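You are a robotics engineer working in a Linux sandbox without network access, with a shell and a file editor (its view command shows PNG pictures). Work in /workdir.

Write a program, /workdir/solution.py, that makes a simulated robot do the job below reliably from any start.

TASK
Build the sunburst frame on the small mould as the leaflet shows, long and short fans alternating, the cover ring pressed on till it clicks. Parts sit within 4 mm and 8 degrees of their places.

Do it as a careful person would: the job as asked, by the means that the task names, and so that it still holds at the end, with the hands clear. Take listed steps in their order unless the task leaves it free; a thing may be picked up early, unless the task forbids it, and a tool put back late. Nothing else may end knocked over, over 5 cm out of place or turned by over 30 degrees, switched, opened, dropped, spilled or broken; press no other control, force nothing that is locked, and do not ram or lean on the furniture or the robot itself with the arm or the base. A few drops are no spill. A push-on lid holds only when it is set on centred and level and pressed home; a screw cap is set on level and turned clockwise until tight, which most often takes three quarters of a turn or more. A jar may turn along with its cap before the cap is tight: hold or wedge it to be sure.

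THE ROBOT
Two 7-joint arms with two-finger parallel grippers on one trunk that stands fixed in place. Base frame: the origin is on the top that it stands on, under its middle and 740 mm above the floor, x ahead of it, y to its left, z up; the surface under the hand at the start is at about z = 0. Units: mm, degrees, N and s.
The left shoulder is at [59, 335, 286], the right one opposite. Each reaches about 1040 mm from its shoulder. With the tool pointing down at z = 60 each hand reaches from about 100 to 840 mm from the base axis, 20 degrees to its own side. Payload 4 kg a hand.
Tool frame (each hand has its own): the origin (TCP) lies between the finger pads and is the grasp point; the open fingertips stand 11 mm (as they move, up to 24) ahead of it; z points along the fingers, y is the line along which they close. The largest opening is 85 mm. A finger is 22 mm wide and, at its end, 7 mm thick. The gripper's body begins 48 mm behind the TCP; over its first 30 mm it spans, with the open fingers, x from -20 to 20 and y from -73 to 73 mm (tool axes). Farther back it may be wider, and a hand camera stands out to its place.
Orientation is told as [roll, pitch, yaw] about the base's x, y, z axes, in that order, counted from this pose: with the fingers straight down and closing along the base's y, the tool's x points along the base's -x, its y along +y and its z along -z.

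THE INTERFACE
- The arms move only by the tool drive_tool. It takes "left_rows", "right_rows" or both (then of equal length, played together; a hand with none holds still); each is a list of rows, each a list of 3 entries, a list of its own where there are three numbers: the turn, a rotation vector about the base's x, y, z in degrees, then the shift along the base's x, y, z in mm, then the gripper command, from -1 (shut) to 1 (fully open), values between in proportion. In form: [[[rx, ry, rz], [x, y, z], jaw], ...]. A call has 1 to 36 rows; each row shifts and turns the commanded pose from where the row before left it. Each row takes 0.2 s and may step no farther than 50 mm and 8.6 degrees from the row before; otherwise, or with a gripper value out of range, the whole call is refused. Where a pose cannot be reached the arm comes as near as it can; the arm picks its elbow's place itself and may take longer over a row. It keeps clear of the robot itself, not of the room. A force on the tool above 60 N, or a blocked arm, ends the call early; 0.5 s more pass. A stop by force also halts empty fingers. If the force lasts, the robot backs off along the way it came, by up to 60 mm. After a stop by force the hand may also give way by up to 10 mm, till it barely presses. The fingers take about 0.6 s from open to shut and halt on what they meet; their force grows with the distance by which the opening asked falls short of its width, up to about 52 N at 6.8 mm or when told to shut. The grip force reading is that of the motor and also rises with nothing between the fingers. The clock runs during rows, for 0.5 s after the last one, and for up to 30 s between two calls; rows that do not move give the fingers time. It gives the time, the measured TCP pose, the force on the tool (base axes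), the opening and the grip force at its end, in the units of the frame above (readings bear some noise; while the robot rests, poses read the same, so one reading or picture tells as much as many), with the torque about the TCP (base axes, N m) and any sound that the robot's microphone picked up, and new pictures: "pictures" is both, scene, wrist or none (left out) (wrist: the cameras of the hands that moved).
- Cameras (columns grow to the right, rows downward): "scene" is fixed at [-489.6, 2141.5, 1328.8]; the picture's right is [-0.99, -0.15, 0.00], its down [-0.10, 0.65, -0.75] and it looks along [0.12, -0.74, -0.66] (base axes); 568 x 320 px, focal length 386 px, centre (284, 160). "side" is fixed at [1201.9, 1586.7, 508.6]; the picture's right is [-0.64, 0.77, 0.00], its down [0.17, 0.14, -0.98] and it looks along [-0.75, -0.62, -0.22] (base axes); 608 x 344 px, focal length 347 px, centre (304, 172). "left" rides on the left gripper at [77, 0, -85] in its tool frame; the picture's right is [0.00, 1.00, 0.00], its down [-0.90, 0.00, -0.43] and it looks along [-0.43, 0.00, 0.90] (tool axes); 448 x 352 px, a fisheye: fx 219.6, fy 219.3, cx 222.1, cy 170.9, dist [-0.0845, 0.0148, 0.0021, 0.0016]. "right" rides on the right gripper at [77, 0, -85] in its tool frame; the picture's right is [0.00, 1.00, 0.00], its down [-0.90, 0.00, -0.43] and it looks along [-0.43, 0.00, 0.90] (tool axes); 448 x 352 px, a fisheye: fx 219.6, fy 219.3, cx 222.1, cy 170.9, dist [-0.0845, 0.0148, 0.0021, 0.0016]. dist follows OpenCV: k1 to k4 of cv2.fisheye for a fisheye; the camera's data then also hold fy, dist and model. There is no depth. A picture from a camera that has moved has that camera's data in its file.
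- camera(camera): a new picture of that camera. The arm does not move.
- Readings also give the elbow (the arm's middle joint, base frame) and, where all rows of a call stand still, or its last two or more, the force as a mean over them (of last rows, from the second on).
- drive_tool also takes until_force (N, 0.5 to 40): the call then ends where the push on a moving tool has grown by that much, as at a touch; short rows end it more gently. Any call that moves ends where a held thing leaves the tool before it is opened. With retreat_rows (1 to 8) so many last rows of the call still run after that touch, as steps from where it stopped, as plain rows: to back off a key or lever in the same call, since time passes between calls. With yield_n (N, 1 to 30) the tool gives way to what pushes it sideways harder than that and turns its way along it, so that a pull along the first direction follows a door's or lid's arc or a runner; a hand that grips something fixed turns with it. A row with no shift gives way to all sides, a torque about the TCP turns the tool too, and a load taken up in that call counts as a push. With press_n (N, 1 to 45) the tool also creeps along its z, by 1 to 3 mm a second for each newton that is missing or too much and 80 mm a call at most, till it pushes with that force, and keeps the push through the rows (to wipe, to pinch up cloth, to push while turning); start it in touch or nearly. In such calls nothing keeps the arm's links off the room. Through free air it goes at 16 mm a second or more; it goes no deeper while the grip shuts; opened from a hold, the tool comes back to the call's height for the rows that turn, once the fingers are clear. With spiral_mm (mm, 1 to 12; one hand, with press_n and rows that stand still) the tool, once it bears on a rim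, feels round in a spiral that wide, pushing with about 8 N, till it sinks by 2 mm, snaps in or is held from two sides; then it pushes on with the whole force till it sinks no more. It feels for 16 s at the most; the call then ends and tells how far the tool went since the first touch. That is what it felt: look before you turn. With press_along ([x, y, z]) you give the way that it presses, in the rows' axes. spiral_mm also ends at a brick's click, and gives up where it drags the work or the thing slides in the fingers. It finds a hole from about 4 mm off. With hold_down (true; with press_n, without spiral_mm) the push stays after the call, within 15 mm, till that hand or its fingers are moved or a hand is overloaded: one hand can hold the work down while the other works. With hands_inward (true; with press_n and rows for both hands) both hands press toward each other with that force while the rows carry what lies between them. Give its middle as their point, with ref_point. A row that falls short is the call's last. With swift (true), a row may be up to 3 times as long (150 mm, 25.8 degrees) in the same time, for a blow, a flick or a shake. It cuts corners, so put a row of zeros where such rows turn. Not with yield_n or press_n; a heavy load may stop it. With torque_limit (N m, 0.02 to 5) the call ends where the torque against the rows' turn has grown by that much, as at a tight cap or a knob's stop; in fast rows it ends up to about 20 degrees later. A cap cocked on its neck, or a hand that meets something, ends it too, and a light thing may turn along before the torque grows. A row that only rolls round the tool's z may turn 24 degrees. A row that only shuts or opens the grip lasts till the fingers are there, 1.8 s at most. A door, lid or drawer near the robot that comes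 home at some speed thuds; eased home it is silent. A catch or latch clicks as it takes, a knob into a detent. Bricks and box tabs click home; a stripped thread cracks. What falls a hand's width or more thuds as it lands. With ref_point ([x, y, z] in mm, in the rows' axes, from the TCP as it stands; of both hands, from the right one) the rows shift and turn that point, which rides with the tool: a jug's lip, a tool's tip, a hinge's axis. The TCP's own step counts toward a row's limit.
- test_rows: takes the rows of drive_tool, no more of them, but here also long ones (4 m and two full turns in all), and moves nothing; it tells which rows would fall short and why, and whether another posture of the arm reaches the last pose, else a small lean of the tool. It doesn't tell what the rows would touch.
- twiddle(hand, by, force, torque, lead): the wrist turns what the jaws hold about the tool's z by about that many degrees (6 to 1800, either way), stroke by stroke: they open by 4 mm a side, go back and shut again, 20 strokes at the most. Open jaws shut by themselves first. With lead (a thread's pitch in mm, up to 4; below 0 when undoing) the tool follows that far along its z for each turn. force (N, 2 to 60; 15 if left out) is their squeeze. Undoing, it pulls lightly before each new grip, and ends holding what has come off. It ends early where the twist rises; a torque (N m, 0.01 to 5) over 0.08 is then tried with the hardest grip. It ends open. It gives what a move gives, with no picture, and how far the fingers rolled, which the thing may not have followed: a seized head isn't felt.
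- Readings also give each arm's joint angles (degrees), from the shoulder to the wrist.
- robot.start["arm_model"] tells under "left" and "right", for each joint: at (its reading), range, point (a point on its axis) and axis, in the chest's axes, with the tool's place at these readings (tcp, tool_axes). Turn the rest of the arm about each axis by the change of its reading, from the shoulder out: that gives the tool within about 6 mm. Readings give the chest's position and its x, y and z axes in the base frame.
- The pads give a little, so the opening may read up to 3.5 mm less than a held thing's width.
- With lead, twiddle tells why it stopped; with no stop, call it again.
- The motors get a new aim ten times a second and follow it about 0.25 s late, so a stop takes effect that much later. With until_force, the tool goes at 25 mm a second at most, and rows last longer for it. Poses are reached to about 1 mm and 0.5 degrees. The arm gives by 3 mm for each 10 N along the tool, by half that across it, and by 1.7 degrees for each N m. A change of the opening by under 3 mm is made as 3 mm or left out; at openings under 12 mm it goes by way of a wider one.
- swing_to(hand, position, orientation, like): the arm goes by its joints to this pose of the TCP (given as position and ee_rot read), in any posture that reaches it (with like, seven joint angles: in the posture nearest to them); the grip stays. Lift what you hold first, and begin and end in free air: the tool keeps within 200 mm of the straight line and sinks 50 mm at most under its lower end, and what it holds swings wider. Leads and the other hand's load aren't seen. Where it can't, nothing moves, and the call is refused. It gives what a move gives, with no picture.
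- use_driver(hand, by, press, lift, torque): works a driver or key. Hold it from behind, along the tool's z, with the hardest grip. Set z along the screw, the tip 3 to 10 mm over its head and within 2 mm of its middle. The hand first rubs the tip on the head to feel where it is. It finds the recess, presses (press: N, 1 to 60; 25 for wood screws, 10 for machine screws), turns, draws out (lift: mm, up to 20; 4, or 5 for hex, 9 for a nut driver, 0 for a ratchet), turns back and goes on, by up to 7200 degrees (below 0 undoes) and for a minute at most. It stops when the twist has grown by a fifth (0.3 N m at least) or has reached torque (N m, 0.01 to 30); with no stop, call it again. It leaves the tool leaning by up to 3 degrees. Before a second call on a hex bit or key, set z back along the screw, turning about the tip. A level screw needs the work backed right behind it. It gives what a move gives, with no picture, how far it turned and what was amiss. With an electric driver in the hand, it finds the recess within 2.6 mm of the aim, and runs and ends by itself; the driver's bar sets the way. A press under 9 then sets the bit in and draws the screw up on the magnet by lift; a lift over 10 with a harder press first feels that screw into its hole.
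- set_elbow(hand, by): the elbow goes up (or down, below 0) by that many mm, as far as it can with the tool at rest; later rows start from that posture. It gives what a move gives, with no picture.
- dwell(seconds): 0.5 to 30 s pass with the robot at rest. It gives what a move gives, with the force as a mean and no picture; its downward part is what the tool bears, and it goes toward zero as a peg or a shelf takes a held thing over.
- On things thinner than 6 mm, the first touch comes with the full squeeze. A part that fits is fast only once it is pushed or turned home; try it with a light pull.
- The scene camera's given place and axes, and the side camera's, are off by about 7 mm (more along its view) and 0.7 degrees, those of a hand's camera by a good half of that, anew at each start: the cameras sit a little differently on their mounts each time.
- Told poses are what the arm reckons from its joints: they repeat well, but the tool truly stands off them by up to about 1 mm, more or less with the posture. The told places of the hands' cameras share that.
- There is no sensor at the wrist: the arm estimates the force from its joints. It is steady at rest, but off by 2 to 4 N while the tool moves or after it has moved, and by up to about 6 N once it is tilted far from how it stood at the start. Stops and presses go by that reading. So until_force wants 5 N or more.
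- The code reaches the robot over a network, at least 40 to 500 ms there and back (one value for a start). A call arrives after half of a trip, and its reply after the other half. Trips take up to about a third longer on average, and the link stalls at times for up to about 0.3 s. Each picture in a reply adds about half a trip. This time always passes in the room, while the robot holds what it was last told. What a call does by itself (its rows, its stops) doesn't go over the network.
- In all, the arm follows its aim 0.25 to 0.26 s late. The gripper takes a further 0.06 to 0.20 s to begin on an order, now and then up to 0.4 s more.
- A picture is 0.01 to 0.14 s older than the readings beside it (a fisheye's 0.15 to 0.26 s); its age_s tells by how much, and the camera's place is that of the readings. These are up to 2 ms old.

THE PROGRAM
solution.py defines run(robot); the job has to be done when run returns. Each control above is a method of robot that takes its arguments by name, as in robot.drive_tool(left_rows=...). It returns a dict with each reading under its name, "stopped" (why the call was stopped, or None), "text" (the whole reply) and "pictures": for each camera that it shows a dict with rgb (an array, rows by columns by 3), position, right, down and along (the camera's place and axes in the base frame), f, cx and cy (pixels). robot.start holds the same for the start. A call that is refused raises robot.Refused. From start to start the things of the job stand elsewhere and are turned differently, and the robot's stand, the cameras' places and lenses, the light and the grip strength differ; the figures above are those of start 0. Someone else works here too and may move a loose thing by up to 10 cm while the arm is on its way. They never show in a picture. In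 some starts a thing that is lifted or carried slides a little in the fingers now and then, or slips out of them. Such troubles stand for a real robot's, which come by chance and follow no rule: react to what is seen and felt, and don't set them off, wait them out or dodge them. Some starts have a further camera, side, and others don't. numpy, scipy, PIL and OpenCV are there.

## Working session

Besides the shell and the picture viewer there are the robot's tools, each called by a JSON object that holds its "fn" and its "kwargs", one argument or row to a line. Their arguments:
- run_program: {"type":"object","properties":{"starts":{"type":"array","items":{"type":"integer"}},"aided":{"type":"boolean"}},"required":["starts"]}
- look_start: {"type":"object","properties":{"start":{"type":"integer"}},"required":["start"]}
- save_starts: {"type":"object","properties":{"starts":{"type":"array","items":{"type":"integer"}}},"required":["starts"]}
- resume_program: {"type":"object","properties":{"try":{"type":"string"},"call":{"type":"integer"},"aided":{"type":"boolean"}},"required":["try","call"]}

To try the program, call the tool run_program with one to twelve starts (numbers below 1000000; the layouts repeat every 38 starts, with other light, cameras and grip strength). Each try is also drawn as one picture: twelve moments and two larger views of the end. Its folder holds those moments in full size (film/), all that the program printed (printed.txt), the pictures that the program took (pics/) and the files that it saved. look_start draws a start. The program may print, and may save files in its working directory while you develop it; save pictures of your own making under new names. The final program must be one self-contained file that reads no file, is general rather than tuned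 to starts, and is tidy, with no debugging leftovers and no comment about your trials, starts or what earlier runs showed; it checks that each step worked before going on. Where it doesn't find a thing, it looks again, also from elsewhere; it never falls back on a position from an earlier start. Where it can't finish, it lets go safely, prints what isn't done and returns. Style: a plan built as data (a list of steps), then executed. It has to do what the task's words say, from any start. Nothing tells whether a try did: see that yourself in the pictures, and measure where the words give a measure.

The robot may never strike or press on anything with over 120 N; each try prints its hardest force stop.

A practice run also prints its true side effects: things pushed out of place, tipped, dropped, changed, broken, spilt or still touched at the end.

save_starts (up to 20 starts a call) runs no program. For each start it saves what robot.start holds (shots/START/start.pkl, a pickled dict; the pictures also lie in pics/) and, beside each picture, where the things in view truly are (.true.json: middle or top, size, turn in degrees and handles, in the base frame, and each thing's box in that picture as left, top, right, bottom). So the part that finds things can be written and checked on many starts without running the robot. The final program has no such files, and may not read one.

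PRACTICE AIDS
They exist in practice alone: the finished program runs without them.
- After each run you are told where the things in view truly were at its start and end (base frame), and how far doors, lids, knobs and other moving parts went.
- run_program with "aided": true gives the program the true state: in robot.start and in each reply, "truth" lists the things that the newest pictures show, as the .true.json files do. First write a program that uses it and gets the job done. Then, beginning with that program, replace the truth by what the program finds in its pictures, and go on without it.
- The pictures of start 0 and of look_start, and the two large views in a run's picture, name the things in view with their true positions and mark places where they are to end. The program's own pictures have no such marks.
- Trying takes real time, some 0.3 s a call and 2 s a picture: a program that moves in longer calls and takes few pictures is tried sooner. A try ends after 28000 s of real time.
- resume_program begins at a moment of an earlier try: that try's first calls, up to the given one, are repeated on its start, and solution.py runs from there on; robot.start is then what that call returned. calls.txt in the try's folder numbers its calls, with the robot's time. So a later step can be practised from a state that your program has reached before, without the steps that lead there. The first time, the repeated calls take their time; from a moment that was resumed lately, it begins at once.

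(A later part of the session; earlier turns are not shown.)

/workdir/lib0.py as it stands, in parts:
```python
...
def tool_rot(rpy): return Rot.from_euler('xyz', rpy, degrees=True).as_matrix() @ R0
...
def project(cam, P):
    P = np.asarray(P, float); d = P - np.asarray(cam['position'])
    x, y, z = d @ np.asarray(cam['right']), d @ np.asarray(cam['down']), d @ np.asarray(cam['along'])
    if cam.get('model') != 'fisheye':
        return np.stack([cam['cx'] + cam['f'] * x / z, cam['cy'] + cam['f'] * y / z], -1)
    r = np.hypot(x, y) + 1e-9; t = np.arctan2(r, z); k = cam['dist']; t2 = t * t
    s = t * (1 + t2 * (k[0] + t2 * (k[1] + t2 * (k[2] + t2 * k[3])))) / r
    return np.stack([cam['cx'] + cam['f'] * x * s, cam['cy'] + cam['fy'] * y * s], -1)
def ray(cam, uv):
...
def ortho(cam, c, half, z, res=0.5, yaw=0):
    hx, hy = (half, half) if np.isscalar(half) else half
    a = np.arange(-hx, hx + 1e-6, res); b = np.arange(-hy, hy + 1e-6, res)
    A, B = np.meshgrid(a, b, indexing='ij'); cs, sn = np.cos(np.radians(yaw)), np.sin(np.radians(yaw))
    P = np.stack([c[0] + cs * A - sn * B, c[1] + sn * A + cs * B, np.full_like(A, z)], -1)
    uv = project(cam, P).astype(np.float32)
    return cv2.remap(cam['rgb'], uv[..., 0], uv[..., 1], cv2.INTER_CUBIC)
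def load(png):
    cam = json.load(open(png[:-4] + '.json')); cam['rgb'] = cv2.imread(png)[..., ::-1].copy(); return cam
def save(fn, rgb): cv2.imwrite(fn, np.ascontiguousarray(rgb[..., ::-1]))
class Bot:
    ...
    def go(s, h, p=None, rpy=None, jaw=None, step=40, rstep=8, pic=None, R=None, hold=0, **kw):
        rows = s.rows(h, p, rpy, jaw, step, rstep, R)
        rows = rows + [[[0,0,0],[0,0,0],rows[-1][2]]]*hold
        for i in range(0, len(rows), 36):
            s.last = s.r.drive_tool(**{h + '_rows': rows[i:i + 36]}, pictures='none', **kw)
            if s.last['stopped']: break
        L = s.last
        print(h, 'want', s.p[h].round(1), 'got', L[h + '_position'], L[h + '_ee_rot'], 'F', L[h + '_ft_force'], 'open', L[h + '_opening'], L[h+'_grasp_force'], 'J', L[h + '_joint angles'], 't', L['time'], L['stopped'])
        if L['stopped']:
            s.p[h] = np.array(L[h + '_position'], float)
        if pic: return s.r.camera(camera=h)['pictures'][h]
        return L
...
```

```bash
cd /workdir; python3 - <<'E'
import sys; sys.path.insert(0,'/workdir')
from lib0 import *
O=np.array([267,-217,5.]);u=np.array([.02,1,0]);v=np.array([-.5,.01,.866])
ims=[]
for k,(uu,vv) in enumerate([(58,190),(160,190),(260,190),(362,190),(362,65),(260,65),(160,65),(58,65)]):
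    c=pickle.load(open(f'/workdir/runs/004_start0/p{k}.pkl','rb'))
    A,B=np.meshgrid(np.arange(-55,55,.24),np.arange(55,-55,-.24))
    P=O+(uu+A)[...,None]*u+(vv+B)[...,None]*v
    uv=project(c,P).astype(np.float32)
    ims.append(cv2.remap(c['rgb'],uv[...,0],uv[...,1],cv2.INTER_CUBIC))
o=np.vstack([np.hstack(ims[:4]),np.hstack(ims[4:][::-1])])
save('/workdir/v/a.png',np.clip(o*1.25,0,255).astype(np.uint8))
ims=[cv2.resize(pickle.load(open(f'/workdir/runs/004_start0/{n}.pkl','rb'))['rgb'][:290],None,fx=1.5,fy=1.5,interpolation=cv2.INTER_CUBIC) for n in 'long0 long2 short0 mould1 cover0 cover1 ring0 ring1 ring2'.split()]
save('/workdir/v/b.png',np.vstack([np.hstack(ims[i:i+3]) for i in (0,3,6)]))
E
head -c 2500 runs/004_start0/printed.txt
```

```text
left want [527. 166.  87.] got [527.9, 166.1, 87.0] [0.0, 0.0, 0.0] F [0.1, 0.8, -1.1] open 85.3 0.1 J [1.8, 43.1, -28.5, 93.1, 25.1, 50.3, 139.9] t 2.6 None
left want [480. 213.  87.] got [480.9, 212.8, 87.5] [0.0, 0.1, 90.0] F [0.0, 0.4, -0.6] open 85.3 0.1 J [12.0, 33.8, -4.8, 105.8, 4.0, 40.6, 71.0] t 6.2 None
left want [335.9 166.  102.7] got [354.6, 171.5, 101.2] [-3.6, -31.0, 12.7] F [-0.3, 1.7, -0.5] open 85.3 0.1 J [6.1, 43.0, -67.4, 145.1, 93.7, 67.5, 22.1] t 11.2 None
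left want [527. 296.  87.] got [545.7, 301.9, 85.0] [3.9, 3.2, 11.1] F [0.0, 1.4, 0.4] open 85.3 0.1 J [-29.4, 63.1, -70.4, 89.7, 60.7, 77.7, 118.1] t 14.1 None
left want [480. 343.  87.] got [498.7, 348.5, 85.4] [3.8, 3.0, 101.0] F [0.7, 0.8, -0.9] open 85.3 0.0 J [-38.6, 50.8, -57.2, 100.6, 44.5, 58.4, 43.9] t 17.6 None
left want [335.9 296.  102.7] got [388.4, 312.5, 97.6] [-7.2, -22.9, 34.5] F [0.0, 1.3, -0.2] open 85.3 0.0 J [-33.9, 37.8, -68.2, 145.1, 95.9, 49.7, 36.1] t 20.4 None
left want [400. 420. 340.] got [452.6, 435.8, 335.3] [11.5, 6.9, 31.7] F [0.1, -0.2, -0.2] open 85.3 0.1 J [-47.7, 40.0, -77.9, 75.3, 40.0, 107.0, 125.5] t 23.1 None
right want [488. -70. 215.] got [487.9, -69.6, 214.7] [0.0, 0.1, -0.1] F [-0.1, -0.4, 0.7] open 85.3 0.1 J [13.9, 33.6, -28.7, 82.2, 16.5, 68.5, 135.3] t 24.5 None
right want [506.  -70.  126.8] got [505.9, -69.6, 127.0] [0.1, 0.1, -0.1] F [-1.3, -0.4, -0.3] open 85.3 0.1 J [14.4, 41.3, -26.6, 86.3, 20.4, 57.4, 133.5] t 26.2 None
right want [ 461. -107.  166.] got [460.5, -106.7, 166.7] [0.1, 0.0, -90.2] F [0.5, -0.3, 1.0] open 85.3 0.1 J [26.0, 28.6, -4.3, 96.3, 2.6, 55.1, 58.5] t 29.8 None
right want [ 500. -300.  200.] got [498.7, -300.3, 200.3] [0.2, 0.0, 0.2] F [0.0, 0.5, 0.8] open 85.3 0.0 J [-13.5, 26.1, -24.6, 96.4, 12.0, 60.1, 165.3] t 32.9 None
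right want [ 632. -255.   82.] got [630.5, -255.0, 82.2] [0.1, 0.0, 0.0] F [-1.2, -0.3, -0.6] open 85.3 0.1 J [-3.3, 50.3, -20.6, 74.9, 18.5, 58.1, 159.8] t 34.8 None
right want [ 565.5 -255.   110.1] got [564.1, -255.3, 110.3] [0.1, -40.0, 0.1] F [-2.0, -1.7, -0.5] open 85.3 0.1 J [40.4, 34.8, 36.9, 131.9, 26.0, -23.3, 136.4] t 37.5 None
right want [ 478.  -392.    72.3] got [476.7, -392.4, 72.4] [0.3, 0.1, 0.0] F [-0.3, -0.6, 0.0] open 85.3 0.0 J [-32.1, 39.4, -34.4, 108.7, 32.0, 41.9, 159.2] t 40.2 None
right want [ 408.5 -392.   115.1] got [425.9, -392.7, 104.3] [0.2, -29.0, 0.0] F [-1.7, -1.4, -0.2] open 85.3 0.1 J [-18.5, 20.7, -2.1, 145.1, 29.1, -15.5, 166.7] t 42.5 None
right wa
```

View /workdir/v/a.png

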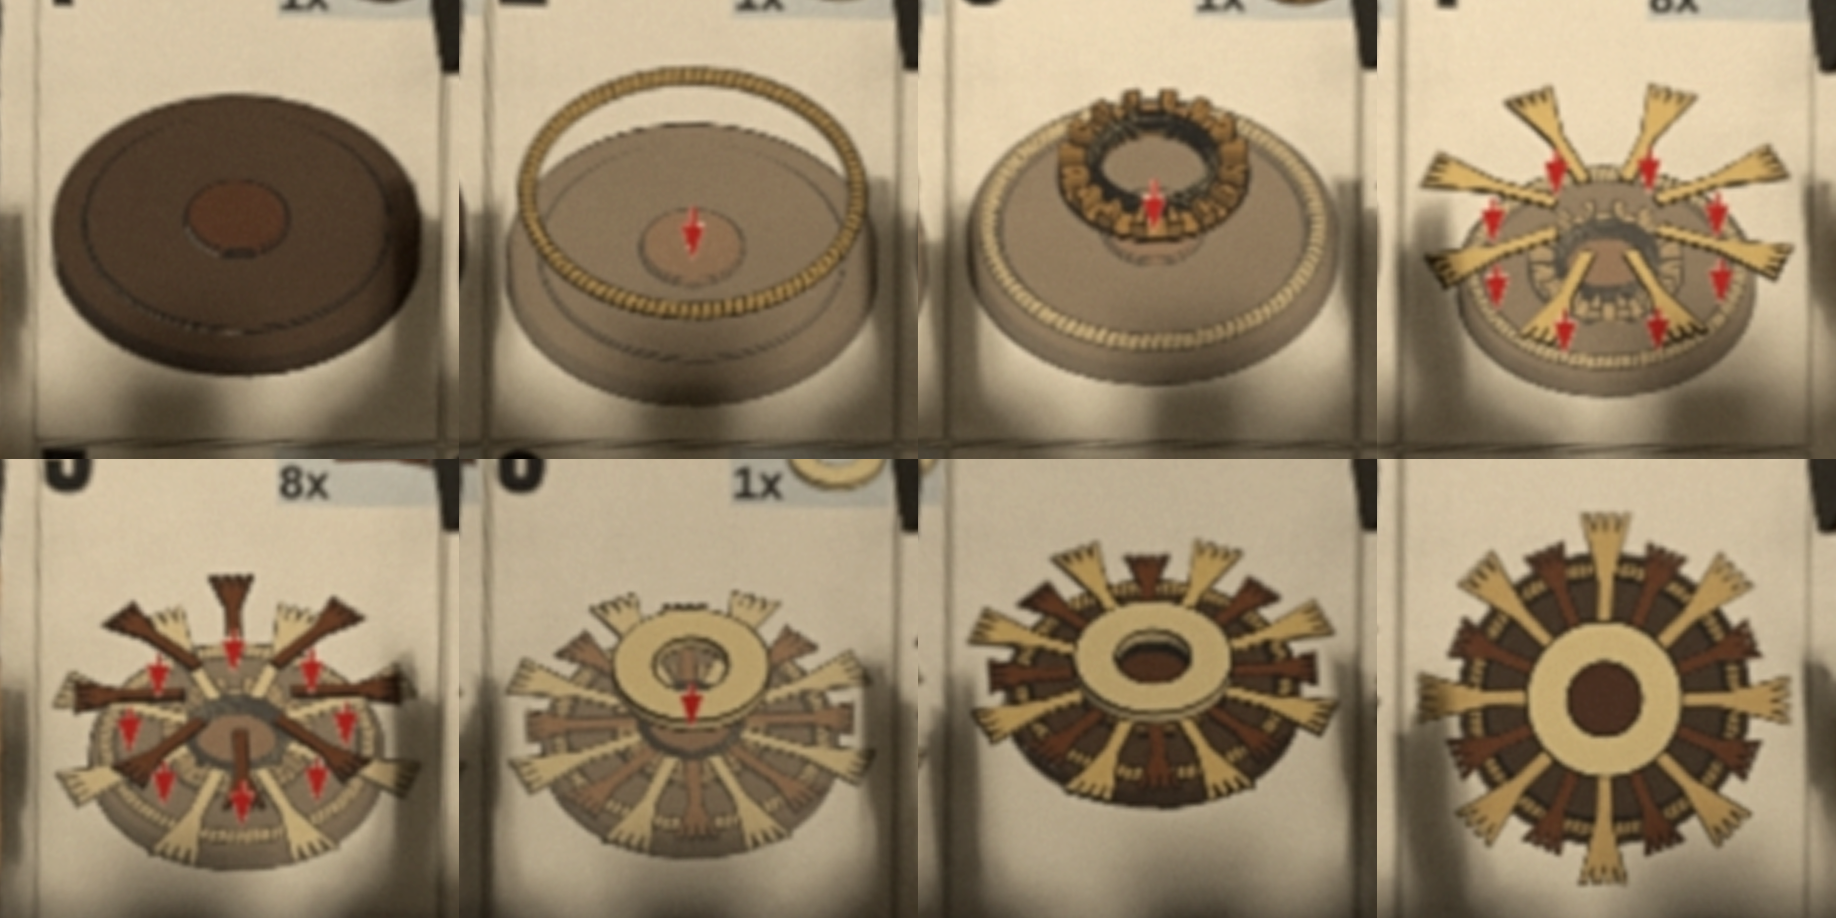

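View /workdir/v/b.png

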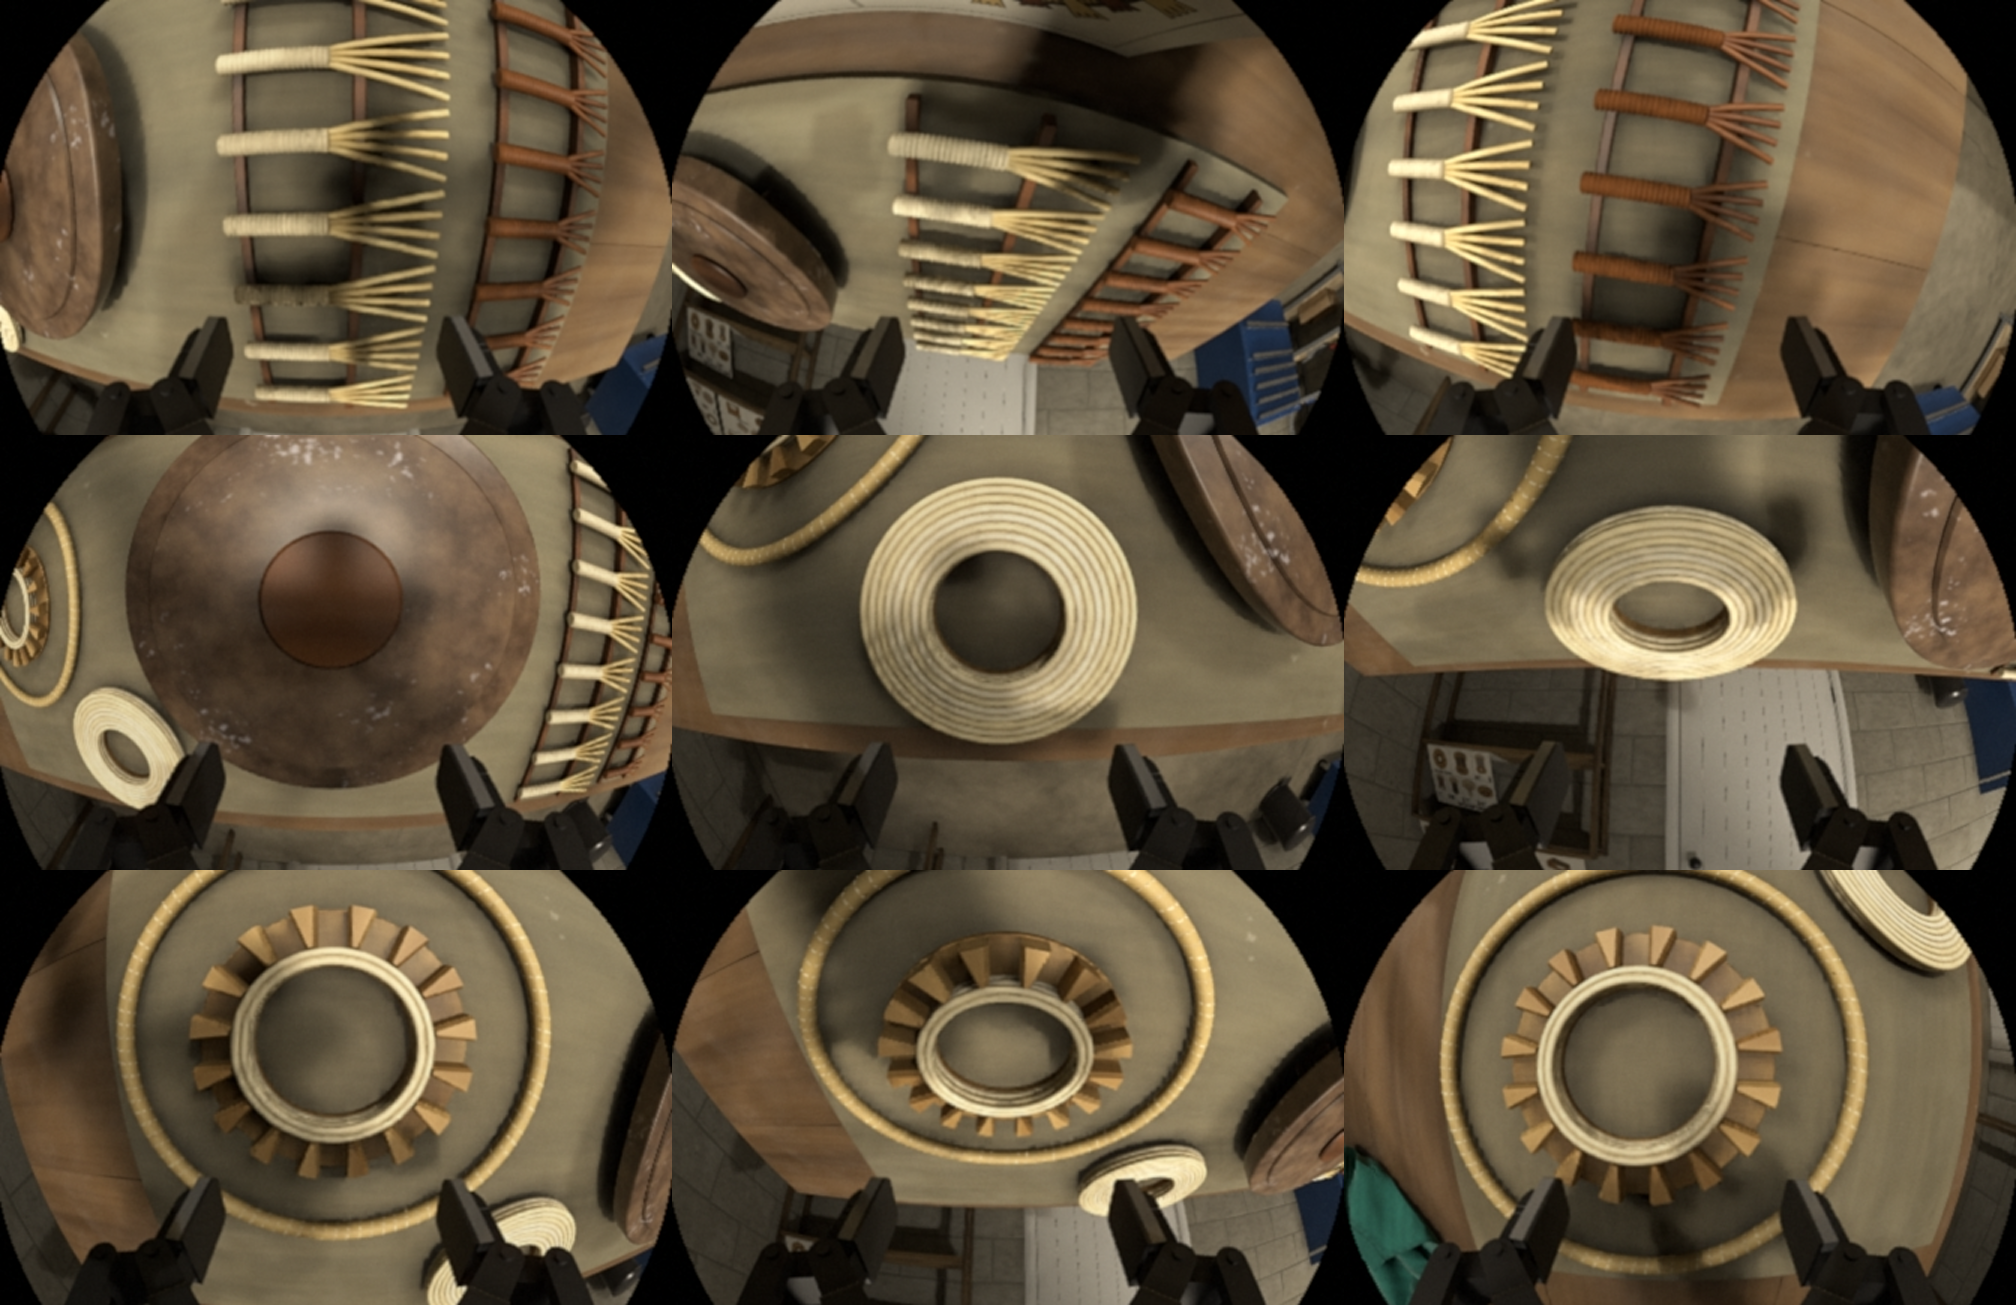

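```bash
cd /workdir; python3 - <<'E'
import sys; sys.path.insert(0,'/workdir')
from lib0 import *
import glob
ims=[]
for s in range(38):
    st=pickle.load(open(f'shots/{s}/start.pkl','rb'))
    t=json.load(open(f'shots/{s}/pics/000_right.true.json'))['things'][0]
    yaw=t['yaw']-90; a=np.radians(yaw); Rz=np.array([[np.cos(a),-np.sin(a)],[np.sin(a),np.cos(a)]])
    h=np.array(t['centre'][:2])
    r=ortho(st['pictures']['right'],h+Rz@[0,140],(290,320),20,res=2.9,yaw=yaw)
    l=ortho(st['pictures']['left' if s not in(20,25) else 'right'],h+Rz@[0,650],(290,190),20,res=2.9,yaw=yaw)
    im=np.ascontiguousarray(np.hstack([r,l]))
    cv2.putText(im,str(s),(3,20),0,.7,(255,255,0),2)
    ims.append(im)
ims+= [ims[0]*0]*2
save('v/a.png',np.vstack([np.hstack(ims[i:i+5]) for i in range(0,40,5)]))
E
```

```text
(no output)
```

View /workdir/v/a.png

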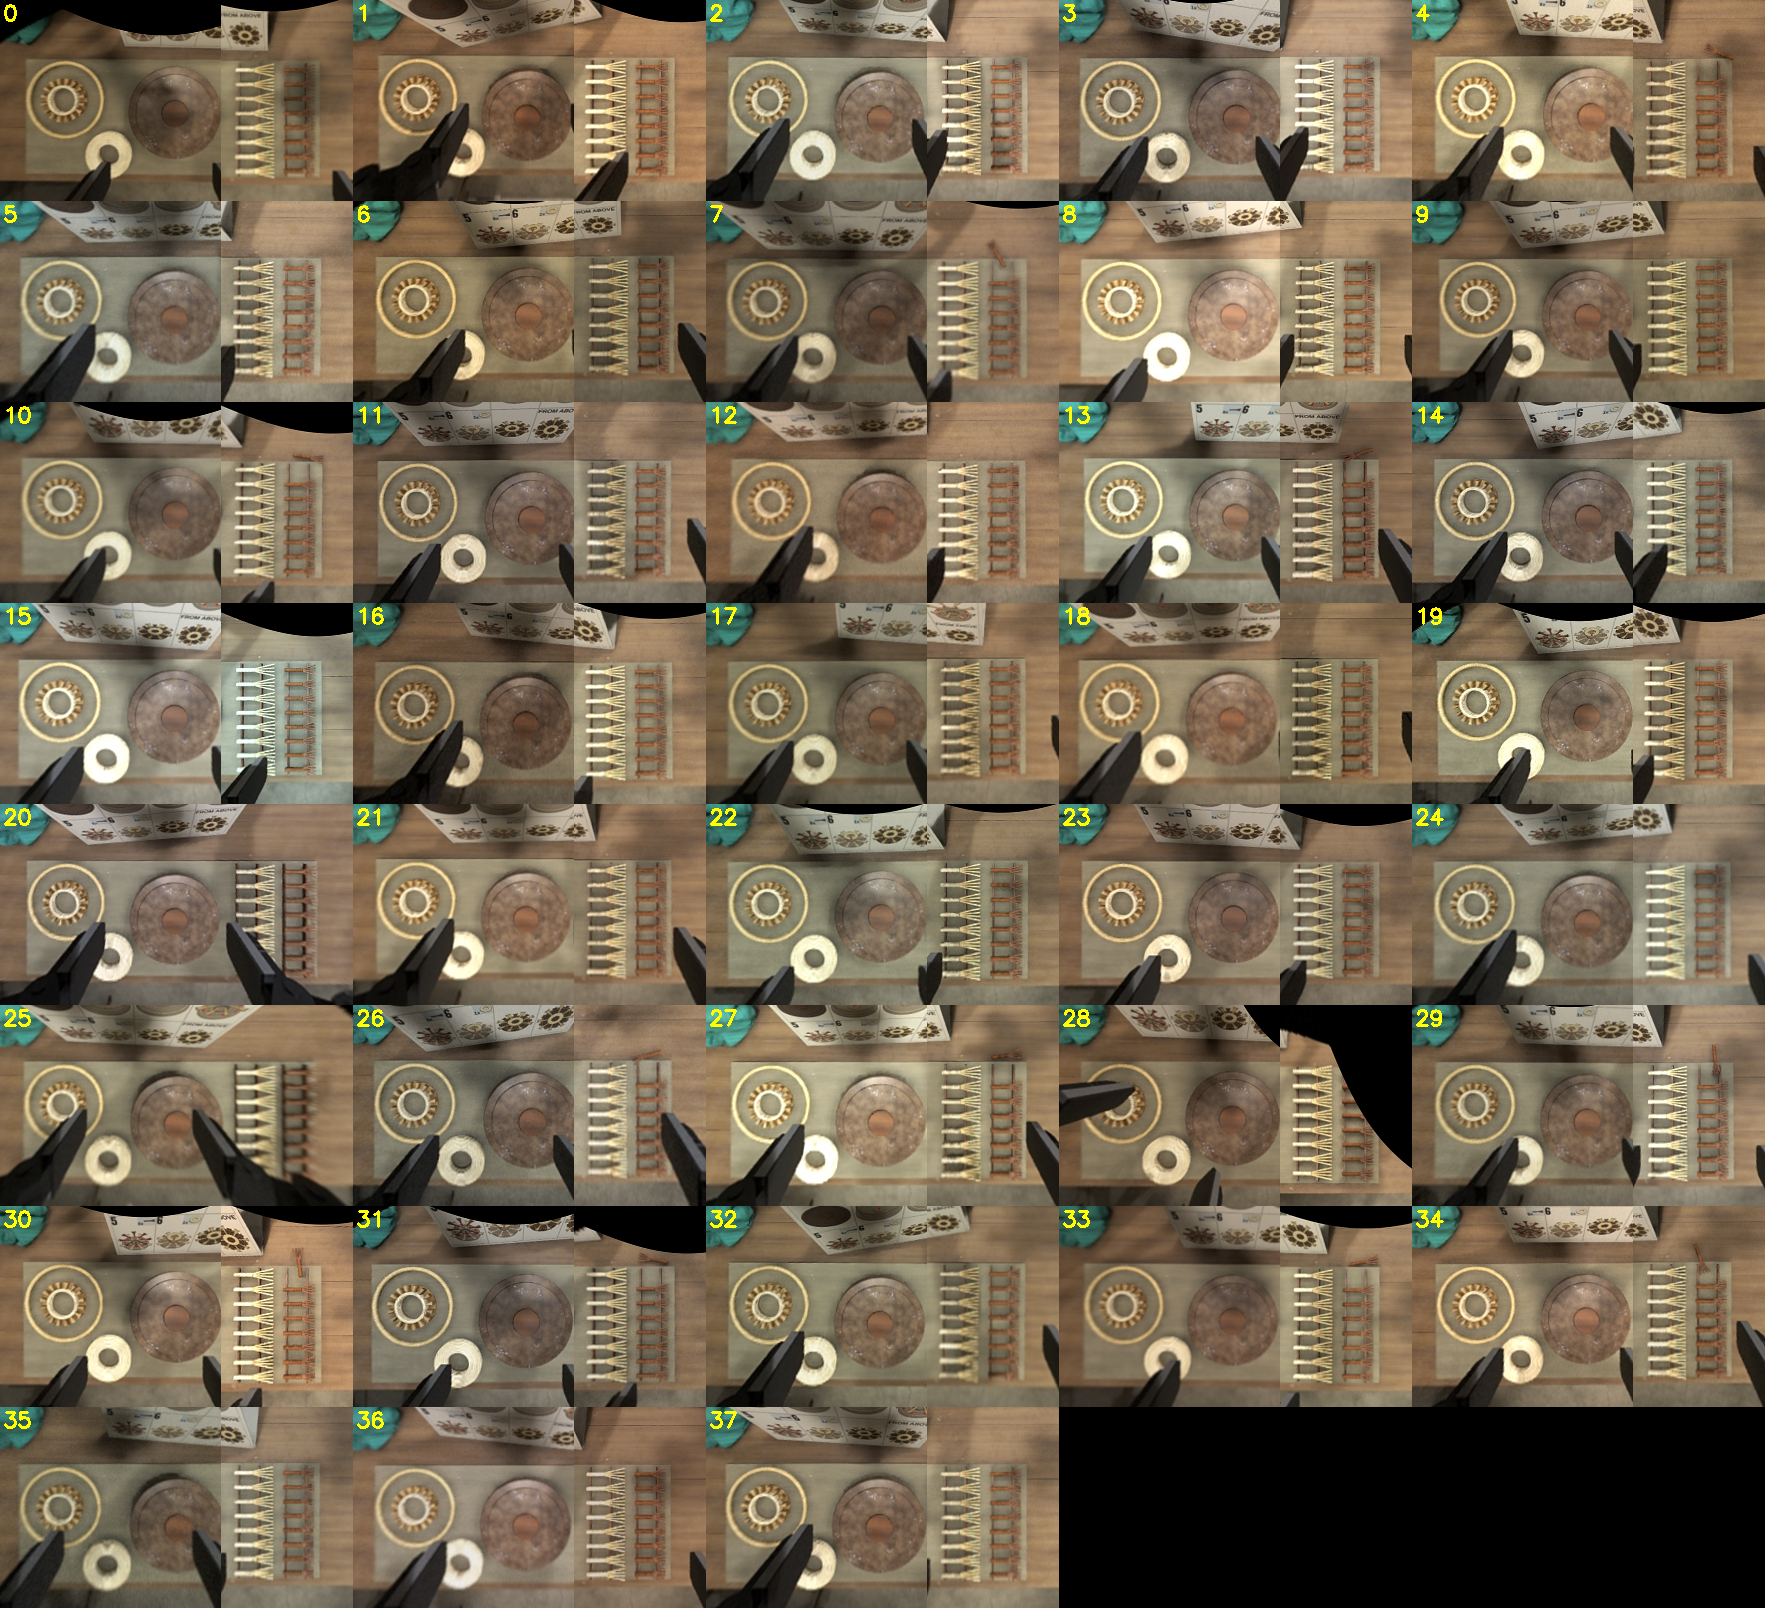

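```bash
cd /workdir; python3 - <<'E'
s=open('lib0.py').read()
s=s.replace("""        if L['stopped']:
            s.p[h] = np.array(L[h + '_position'], float)
""","""        if L['stopped'] or np.linalg.norm(s.p[h]-L[h+'_position'])>4:
            s.p[h] = np.array(L[h + '_position'], float); s.R[h]=tool_rot(L[h+'_ee_rot'])
""").replace("        print(h, 'want'","        if getattr(s,'v',1): print(h, 'want'")
open('lib0.py','w').write(s)
E
cat > exp1.py <<'E'
def run(robot):
    b = Bot(robot); b.v=0
    seen=set()
    def shot(name,h='right'):
        r = robot.camera(camera=h); c=r['pictures'][h]
        pickle.dump((c,r[h+'_position'],r[h+'_ee_rot']), open(name + '.pkl', 'wb'))
        tr=r.get('truth',[])
        for t in tr:
            k=(t['name'],tuple(t['centre']))
            if k not in seen and ('fan' not in t['name'] or t['centre'][0]<400): seen.add(k); print({a:t[a] for a in t if a!='box'})
    def touch(name,x,y,z,jaw,yaw=0):
        b.go('right',[x,y,120],[0,0,yaw],jaw=jaw)
        b.go('right',[x,y,z],hold=2)
        L=b.go('right',[x,y,z-30],step=1.5,until_force=6)
        print(name,jaw,L['right_position'],L['right_ft_force'],L['right_opening'],L['stopped'])
        if name=='mat' and jaw==0: print(L['text'])
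        b.go('right',[x,y,120])
    b.go('left',[400,330,120],[0,0,0],hold=2); shot('l0','left')
    b.go('left',[400,420,340],[0,0,0])
    b.go('right',[640,-255,90],[0,0,0],hold=2); shot('c0')
    b.go('right',[540,-70,130],[0,0,0],hold=2); shot('m0')
    for j in (0,12,25,45,65,85): touch('mat',600,-420,45,j)
    touch('boss',461,-70,100,0)
    touch('plat50',461,-120,100,0)
    touch('plat90',461,-160,100,0)
    touch('ledge',461,-191,90,0)
    touch('cover',585,-302,60,0)
    touch('collar',428,-432,60,0)
    touch('table',400,-560,40,0)
E
cat lib0.py exp1.py > solution.py
```

```text
(no output)
```

{"fn": "run_program", "kwargs": {
  "starts": [0],
  "aided": true
}}

```text
start 0: the program crashed; ended at 3 s after 2 calls; force stops 0; side effects: none; picture: runs/005_start0/film.png
truly, at the start (base frame, mm): outer hoop middle [428.0, -392.0, 15.0], turned 90.0 degrees; slotted ring middle [428.0, -392.0, 18.0], turned 90.0 degrees; long ray fan middle [627.0, 166.0, 22.0], turned 90.0 degrees; long ray fan middle [585.0, 166.0, 22.0], turned 90.0 degrees; long ray fan middle [543.0, 166.0, 22.0], turned 90.0 degrees; long ray fan middle [501.0, 166.0, 22.0], turned 90.0 degrees; long ray fan middle [459.0, 166.0, 22.0], turned 90.0 degrees; long ray fan middle [417.0, 166.0, 22.0], turned 90.0 degrees; long ray fan middle [375.0, 166.0, 22.0], turned 90.0 degrees; long ray fan middle [333.0, 166.0, 22.0], turned 90.0 degrees; short ray fan middle [627.0, 296.0, 22.0], turned 90.0 degrees; short ray fan middle [585.0, 296.0, 22.0], turned 90.0 degrees; short ray fan middle [543.0, 296.0, 22.0], turned 90.0 degrees; short ray fan middle [501.0, 296.0, 22.0], turned 90.0 degrees; short ray fan middle [459.0, 296.0, 22.0], turned 90.0 degrees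; short ray fan middle [417.0, 296.0, 22.0], turned 90.0 degrees
truly, at the end (base frame, mm): outer hoop middle [428.0, -392.0, 15.0], turned 90.0 degrees; slotted ring middle [428.0, -392.0, 18.0], turned 90.0 degrees; long ray fan middle [627.0, 166.0, 22.0], turned 90.0 degrees; long ray fan middle [585.0, 166.0, 22.0], turned 90.0 degrees; long ray fan middle [543.0, 166.0, 22.0], turned 90.0 degrees; long ray fan middle [501.0, 166.0, 22.0], turned 90.0 degrees; long ray fan middle [459.0, 166.0, 22.0], turned 90.0 degrees; long ray fan middle [417.0, 166.0, 22.0], turned 90.0 degrees; long ray fan middle [375.0, 166.0, 22.0], turned 90.0 degrees; long ray fan middle [333.0, 166.0, 22.0], turned 90.0 degrees; short ray fan middle [627.0, 296.0, 22.0], turned 90.0 degrees; short ray fan middle [585.0, 296.0, 22.0], turned 90.0 degrees; short ray fan middle [543.0, 296.0, 22.0], turned 90.0 degrees; short ray fan middle [501.0, 296.0, 22.0], turned 90.0 degrees; short ray fan middle [459.0, 296.0, 22.0], turned 90.0 degrees; short ray fan middle [417.0, 296.0, 22.0], turned 90.0 degrees
Traceback (most recent call last):
  File "solution.py", line 87, in run
    b.go('left',[400,330,120],[0,0,0],hold=2); shot('l0','left')
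                                               ~~~~^^^^^^^^^^^^^
  File "solution.py", line 75, in shot
    pickle.dump((c,r[h+'_position'],r[h+'_ee_rot']), open(name + '.pkl', 'wb'))
                   ~^^^^^^^^^^^^^^^
KeyError: 'left_position'
```

```bash
cd /workdir; sed -i "s/pickle.dump((c,r\[h+'_position'\],r\[h+'_ee_rot'\])/pickle.dump((c,b.last[h+'_position'],b.last[h+'_ee_rot'])/; s/tr=r.get('truth',\[\])/tr=r.get('truth',[]); print(list(r),len(tr))/" exp1.py; cat lib0.py exp1.py > solution.py
```

```text
(no output)
```

{"fn": "run_program", "kwargs": {
  "starts": [0],
  "aided": true
}}

```text
start 0: the program ran to its end; ended at 104 s after 59 calls; force stops 0; side effects: none; picture: runs/006_start0/film.png
truly, at the start (base frame, mm): outer hoop middle [428.0, -392.0, 15.0], turned 90.0 degrees; slotted ring middle [428.0, -392.0, 18.0], turned 90.0 degrees; long ray fan middle [627.0, 166.0, 22.0], turned 90.0 degrees; long ray fan middle [585.0, 166.0, 22.0], turned 90.0 degrees; long ray fan middle [543.0, 166.0, 22.0], turned 90.0 degrees; long ray fan middle [501.0, 166.0, 22.0], turned 90.0 degrees; long ray fan middle [459.0, 166.0, 22.0], turned 90.0 degrees; long ray fan middle [417.0, 166.0, 22.0], turned 90.0 degrees; long ray fan middle [375.0, 166.0, 22.0], turned 90.0 degrees; long ray fan middle [333.0, 166.0, 22.0], turned 90.0 degrees; short ray fan middle [627.0, 296.0, 22.0], turned 90.0 degrees; short ray fan middle [585.0, 296.0, 22.0], turned 90.0 degrees; short ray fan middle [543.0, 296.0, 22.0], turned 90.0 degrees; short ray fan middle [501.0, 296.0, 22.0], turned 90.0 degrees; short ray fan middle [459.0, 296.0, 22.0], turned 90.0 degrees; short ray fan middle [417.0, 296.0, 22.0], turned 90.0 degrees
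truly, at the end (base frame, mm): outer hoop middle [428.0, -392.0, 15.0], turned 90.0 degrees; slotted ring middle [428.0, -392.0, 18.0], turned 90.0 degrees; long ray fan middle [627.0, 166.0, 22.0], turned 90.0 degrees; long ray fan middle [585.0, 166.0, 22.0], turned 90.0 degrees; long ray fan middle [543.0, 166.0, 22.0], turned 90.0 degrees; long ray fan middle [501.0, 166.0, 22.0], turned 90.0 degrees; long ray fan middle [459.0, 166.0, 22.0], turned 90.0 degrees; long ray fan middle [417.0, 166.0, 22.0], turned 90.0 degrees; long ray fan middle [375.0, 166.0, 22.0], turned 90.0 degrees; long ray fan middle [333.0, 166.0, 22.0], turned 90.0 degrees; short ray fan middle [627.0, 296.0, 22.0], turned 90.0 degrees; short ray fan middle [585.0, 296.0, 22.0], turned 90.0 degrees; short ray fan middle [543.0, 296.0, 22.0], turned 90.0 degrees; short ray fan middle [501.0, 296.0, 22.0], turned 90.0 degrees; short ray fan middle [459.0, 296.0, 22.0], turned 90.0 degrees; short ray fan middle [417.0, 296.0, 22.0], turned 90.0 degrees
t hand): the force on the tool changed by as much as was asked; the commanded pose now lies on the row's line, as far along as the tool got
mat 25 [599.7, -420.5, 32.0] [-0.2, -0.9, 1.5] 24.8 stopped in row 12 (right hand): the force on the tool changed by as much as was asked; the commanded pose now lies on the row's line, as far along as the tool got
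mat 45 [600.2, -420.1, 29.9] [-0.7, -0.5, 1.5] 44.8 stopped in row 13 (right hand): the force on the tool changed by as much as was asked; the commanded pose now lies on the row's line, as far along as the tool got
mat 65 [599.7, -420.0, 26.0] [-0.4, -0.6, 1.6] 64.8 stopped in row 16 (right hand): the force on the tool changed by as much as was asked; the commanded pose now lies on the row's line, as far along as the tool got
mat 85 [599.7, -419.6, 19.1] [-1.3, -1.1, 1.2] 85.3 stopped in row 20 (right hand): the force on the tool changed by as much as was asked; the commanded pose now lies on the row's line, as far along as the tool got
boss 0 [461.1, -69.7, 85.7] [-1.1, -0.2, 1.8] 0.0 stopped in row 13 (right hand): the force on the tool changed by as much as was asked; the commanded pose now lies on the row's line, as far along as the tool got
plat50 0 [461.4, -120.3, 80.3] [-0.7, -0.4, 2.1] 0.0 stopped in row 17 (right hand): the force on the tool changed by as much as was asked; the commanded pose now lies on the row's line, as far along as the tool got
plat90 0 [460.9, -159.4, 80.0] [-1.1, 1.0, 0.8] 0.0 stopped in row 16 (right hand): the force on the tool changed by as much as was asked; the commanded pose now lies on the row's line, as far along as the tool got
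ledge 0 [461.4, -191.2, 77.3] [0.0, 0.2, 1.2] 0.0 stopped in row 12 (right hand): the force on the tool changed by as much as was asked; the commanded pose now lies on the row's line, as far along as the tool got
cover 0 [584.6, -302.4, 51.5] [0.1, 1.2, 1.6] 0.0 stopped in row 9 (right hand): the force on the tool changed by as much as was asked; the commanded pose now lies on the row's line, as far along as the tool got
collar 0 [427.5, -432.6, 50.2] [-0.5, -0.7, 1.3] 0.0 stopped in row 10 (right hand): the force on the tool changed by as much as was asked; the commanded pose now lies on the row's line, as far along as the tool got
table 0 [400.4, -559.9, 23.7] [-1.2, -0.6, 1.4] 0.0 stopped in row 15 (right hand): the force on the tool changed by as much as was asked; the commanded pose now lies on the row's line, as far along as the tool got
```

```bash
cd /workdir; head -n 32 runs/006_start0/printed.txt | cut -c1-260
```

```text
['stopped', 'text', 'taken', 'truth', 'pictures'] 16
{'name': 'outer hoop', 'centre': [428.0, -392.0, 15.0], 'size': [233.0, 233.0, 12.0], 'yaw': 90.0, 'tilt': 0, 'foot_top_z': [9.0, 21.0]}
{'name': 'slotted ring', 'centre': [428.0, -392.0, 18.0], 'size': [128.0, 128.0, 18.0], 'yaw': 90.0, 'tilt': 0, 'foot_top_z': [9.0, 27.0]}
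{'name': 'long ray fan', 'centre': [375.0, 166.0, 22.0], 'size': [111.0, 38.0, 12.0], 'yaw': 90.0, 'tilt': 0, 'foot_top_z': [16.0, 28.0]}
{'name': 'long ray fan', 'centre': [333.0, 166.0, 22.0], 'size': [111.0, 38.0, 12.0], 'yaw': 90.0, 'tilt': 0, 'foot_top_z': [16.0, 28.0]}
['stopped', 'text', 'taken', 'truth', 'pictures'] 16
['stopped', 'text', 'taken', 'truth', 'pictures'] 16
mat 0 [600.7, -420.5, 32.1] [-0.5, 0.5, 1.5] 0.0 stopped in row 13 (right hand): the force on the tool changed by as much as was asked; the commanded pose now lies on the row's line, as far along as the tool got
time: 16.3
left_position: [400.0, 419.8, 340.0]
left_ee_rot: [0.0, 0.0, 0.0]
left_ft_force: [0.5, 1.0, -0.9]
left_ft_torque: [-0.18, -0.02, 0.05]
left_opening: 85.3
left_grasp_force: 0.0
left_joint angles: [-71.8, 18.0, -74.8, 92.8, 17.5, 82.7, 175.4]
left_elbow: [88.9, 450.9, 688.0]
right_position: [600.7, -420.5, 32.1]
right_ee_rot: [0.1, 0.1, 0.0]
right_ft_force: [-0.5, 0.5, 1.5]
right_ft_torque: [0.22, -0.02, -0.08]
right_opening: 0.0
right_grasp_force: 37.5
right_joint angles: [-27.2, 54.7, -32.5, 83.0, 33.6, 52.2, 164.8]
right_elbow: [361.1, -492.1, 532.0]
right joints allow a turn about the tool's z of: [360.0, -30.0]
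chest position: [-0.0, 0.1, 285.6]
chest axes: [[1.0, 0.0, 0.0], [0.0, 1.0, 0.0], [0.0, 0.0, 1.0]]
stopped in row 13 (right hand): the force on the tool changed by as much as was asked; the commanded pose now lies on the row's line, as far along as the tool got
mat 12 [600.0, -419.8, 32.3] [0.1, -0.7, 1.1] 11.9 stopped in row 10 (right hand): the force on the tool changed by as much as was asked; the commanded pose now lies on the row's line, as far along as the tool got
mat 25 [599.7, -420.5, 32.0] [-0.2, -0.9, 1.5] 24.8 stopped in row 12 (right hand): the force on the tool changed by as much as was asked; the commanded pose now lies on the row's line, as far along as the tool got
mat 45 [600.2, -420.1, 29.9] [-0.7, -0.5, 1.5] 44.8 stopped in row 13 (right hand): the force on the tool changed by as much as was asked; the commanded pose now lies on the row's line, as far along as the tool got
```

```bash
cd /workdir; cat > ba.py <<'E'
from lib0 import *
from scipy.optimize import least_squares
def corrected(c,k):
    c=dict(c); M=np.stack([c['right'],c['down'],c['along']],1).astype(float)
    u,_,vt=np.linalg.svd(M); M=u@vt
    c['position']=np.array(c['position'])+M@k[:3]; M=M@Rot.from_rotvec(k[3:],degrees=True).as_matrix()
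    c['right'],c['down'],c['along']=M.T; return c
def calib(C):
    sift=cv2.SIFT_create(contrastThreshold=0.015)
    F=[]
    for c in C:
        g=cv2.cvtColor(c['rgb'],cv2.COLOR_RGB2GRAY); m=np.zeros_like(g); m[:205]=255
        yy,xx=np.mgrid[:352,:448]; m[np.hypot(xx-222,yy-171)>205]=0
        kp,d=sift.detectAndCompute(g,m); F.append((np.array([k.pt for k in kp])-0.25,d))
    M=[]
    for i in range(len(C)):
        for j in range(i):
            if np.linalg.norm(np.array(C[i]['position'])-C[j]['position'])<20: continue
            ms=cv2.BFMatcher().knnMatch(F[i][1],F[j][1],k=2)
            ms=[a for a,b in ms if a.distance<.75*b.distance]
            if ms: M.append((i,j,F[i][0][[m.queryIdx for m in ms]],F[j][0][[m.trainIdx for m in ms]]))
    def res(k,ret=False):
        CC=[corrected(c,k) for c in C]; out=[]
        for i,j,a,b in M:
            da,db=ray(CC[i],a),ray(CC[j],b); t=CC[i]['position']-CC[j]['position']; t/=np.linalg.norm(t)
            na,nb=np.cross(da,t),np.cross(db,t)
            out.append(220*(na*db).sum(1)/np.sqrt((na**2).sum(1)+(nb**2).sum(1)))
        return np.concatenate(out)
    k=np.zeros(6)
    for s in (3,1,.4): k=least_squares(lambda k:np.r_[res(k),k[:3]/30,k[3:]/3],k,loss='cauchy',f_scale=s).x
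    r=res(k); print(len(r),(abs(r)<1).sum(),np.std(r[abs(r)<1]).round(2),k.round(2)); return k
if __name__=='__main__':
    L=lambda n:pickle.load(open(f'runs/004_start0/{n}.pkl','rb'))
    kr=calib([L(n) for n in 'mould0 mould1 mould2 cover0 cover1 ring0 ring1 ring2 ring3 p0 p1 p2 p3 p4 p5 p6 p7'.split()])
    calib([L(n) for n in 'mould0 mould1 mould2 cover0 cover1 ring0 ring1 ring2 ring3'.split()])
    kl=calib([L(n) for n in 'long0 long1 long2 short0 short1 short2'.split()])
    R=lambda n:corrected(L(n),kr); Lf=lambda n:corrected(L(n),kl)
    def grid(im,half,res):
        im=np.ascontiguousarray(im); n=im.shape[0]
        for t in range(-half//10*10+10,half,10):
            p=int(round((t+half)/res)); im[p,::6]=(0,255,255) if t else (255,0,0); im[::6,p]=(0,255,255) if t else (255,0,0)
        return im
    a=[grid(ortho(R('ring0'),[428,-392],75,27,.25),75,.25),grid(ortho(R('ring2'),[428,-392],75,27,.25),75,.25),grid(ortho(R('cover0'),[585,-255],75,28,.25),75,.25)]
    b=[grid(ortho(Lf('long0'),[459,166],75,22,.25),75,.25),grid(ortho(Lf('short0'),[501,296],75,22,.25),75,.25),grid(ortho(R('mould0'),[461,-70],150,57,.5),150,.5)]
    save('v/a.png',np.vstack([np.hstack(a),np.hstack(b)]))
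E
python3 ba.py
```

```text
2966 832 0.38 [ 2.15  0.85 -1.65 -0.04 -0.34 -0.22]
712 163 0.36 [ 1.59 -2.43  4.3  -0.2   0.23 -1.72]
333 51 0.43 [-4.21  0.27 -1.84  1.87  0.91 -0.13]
```

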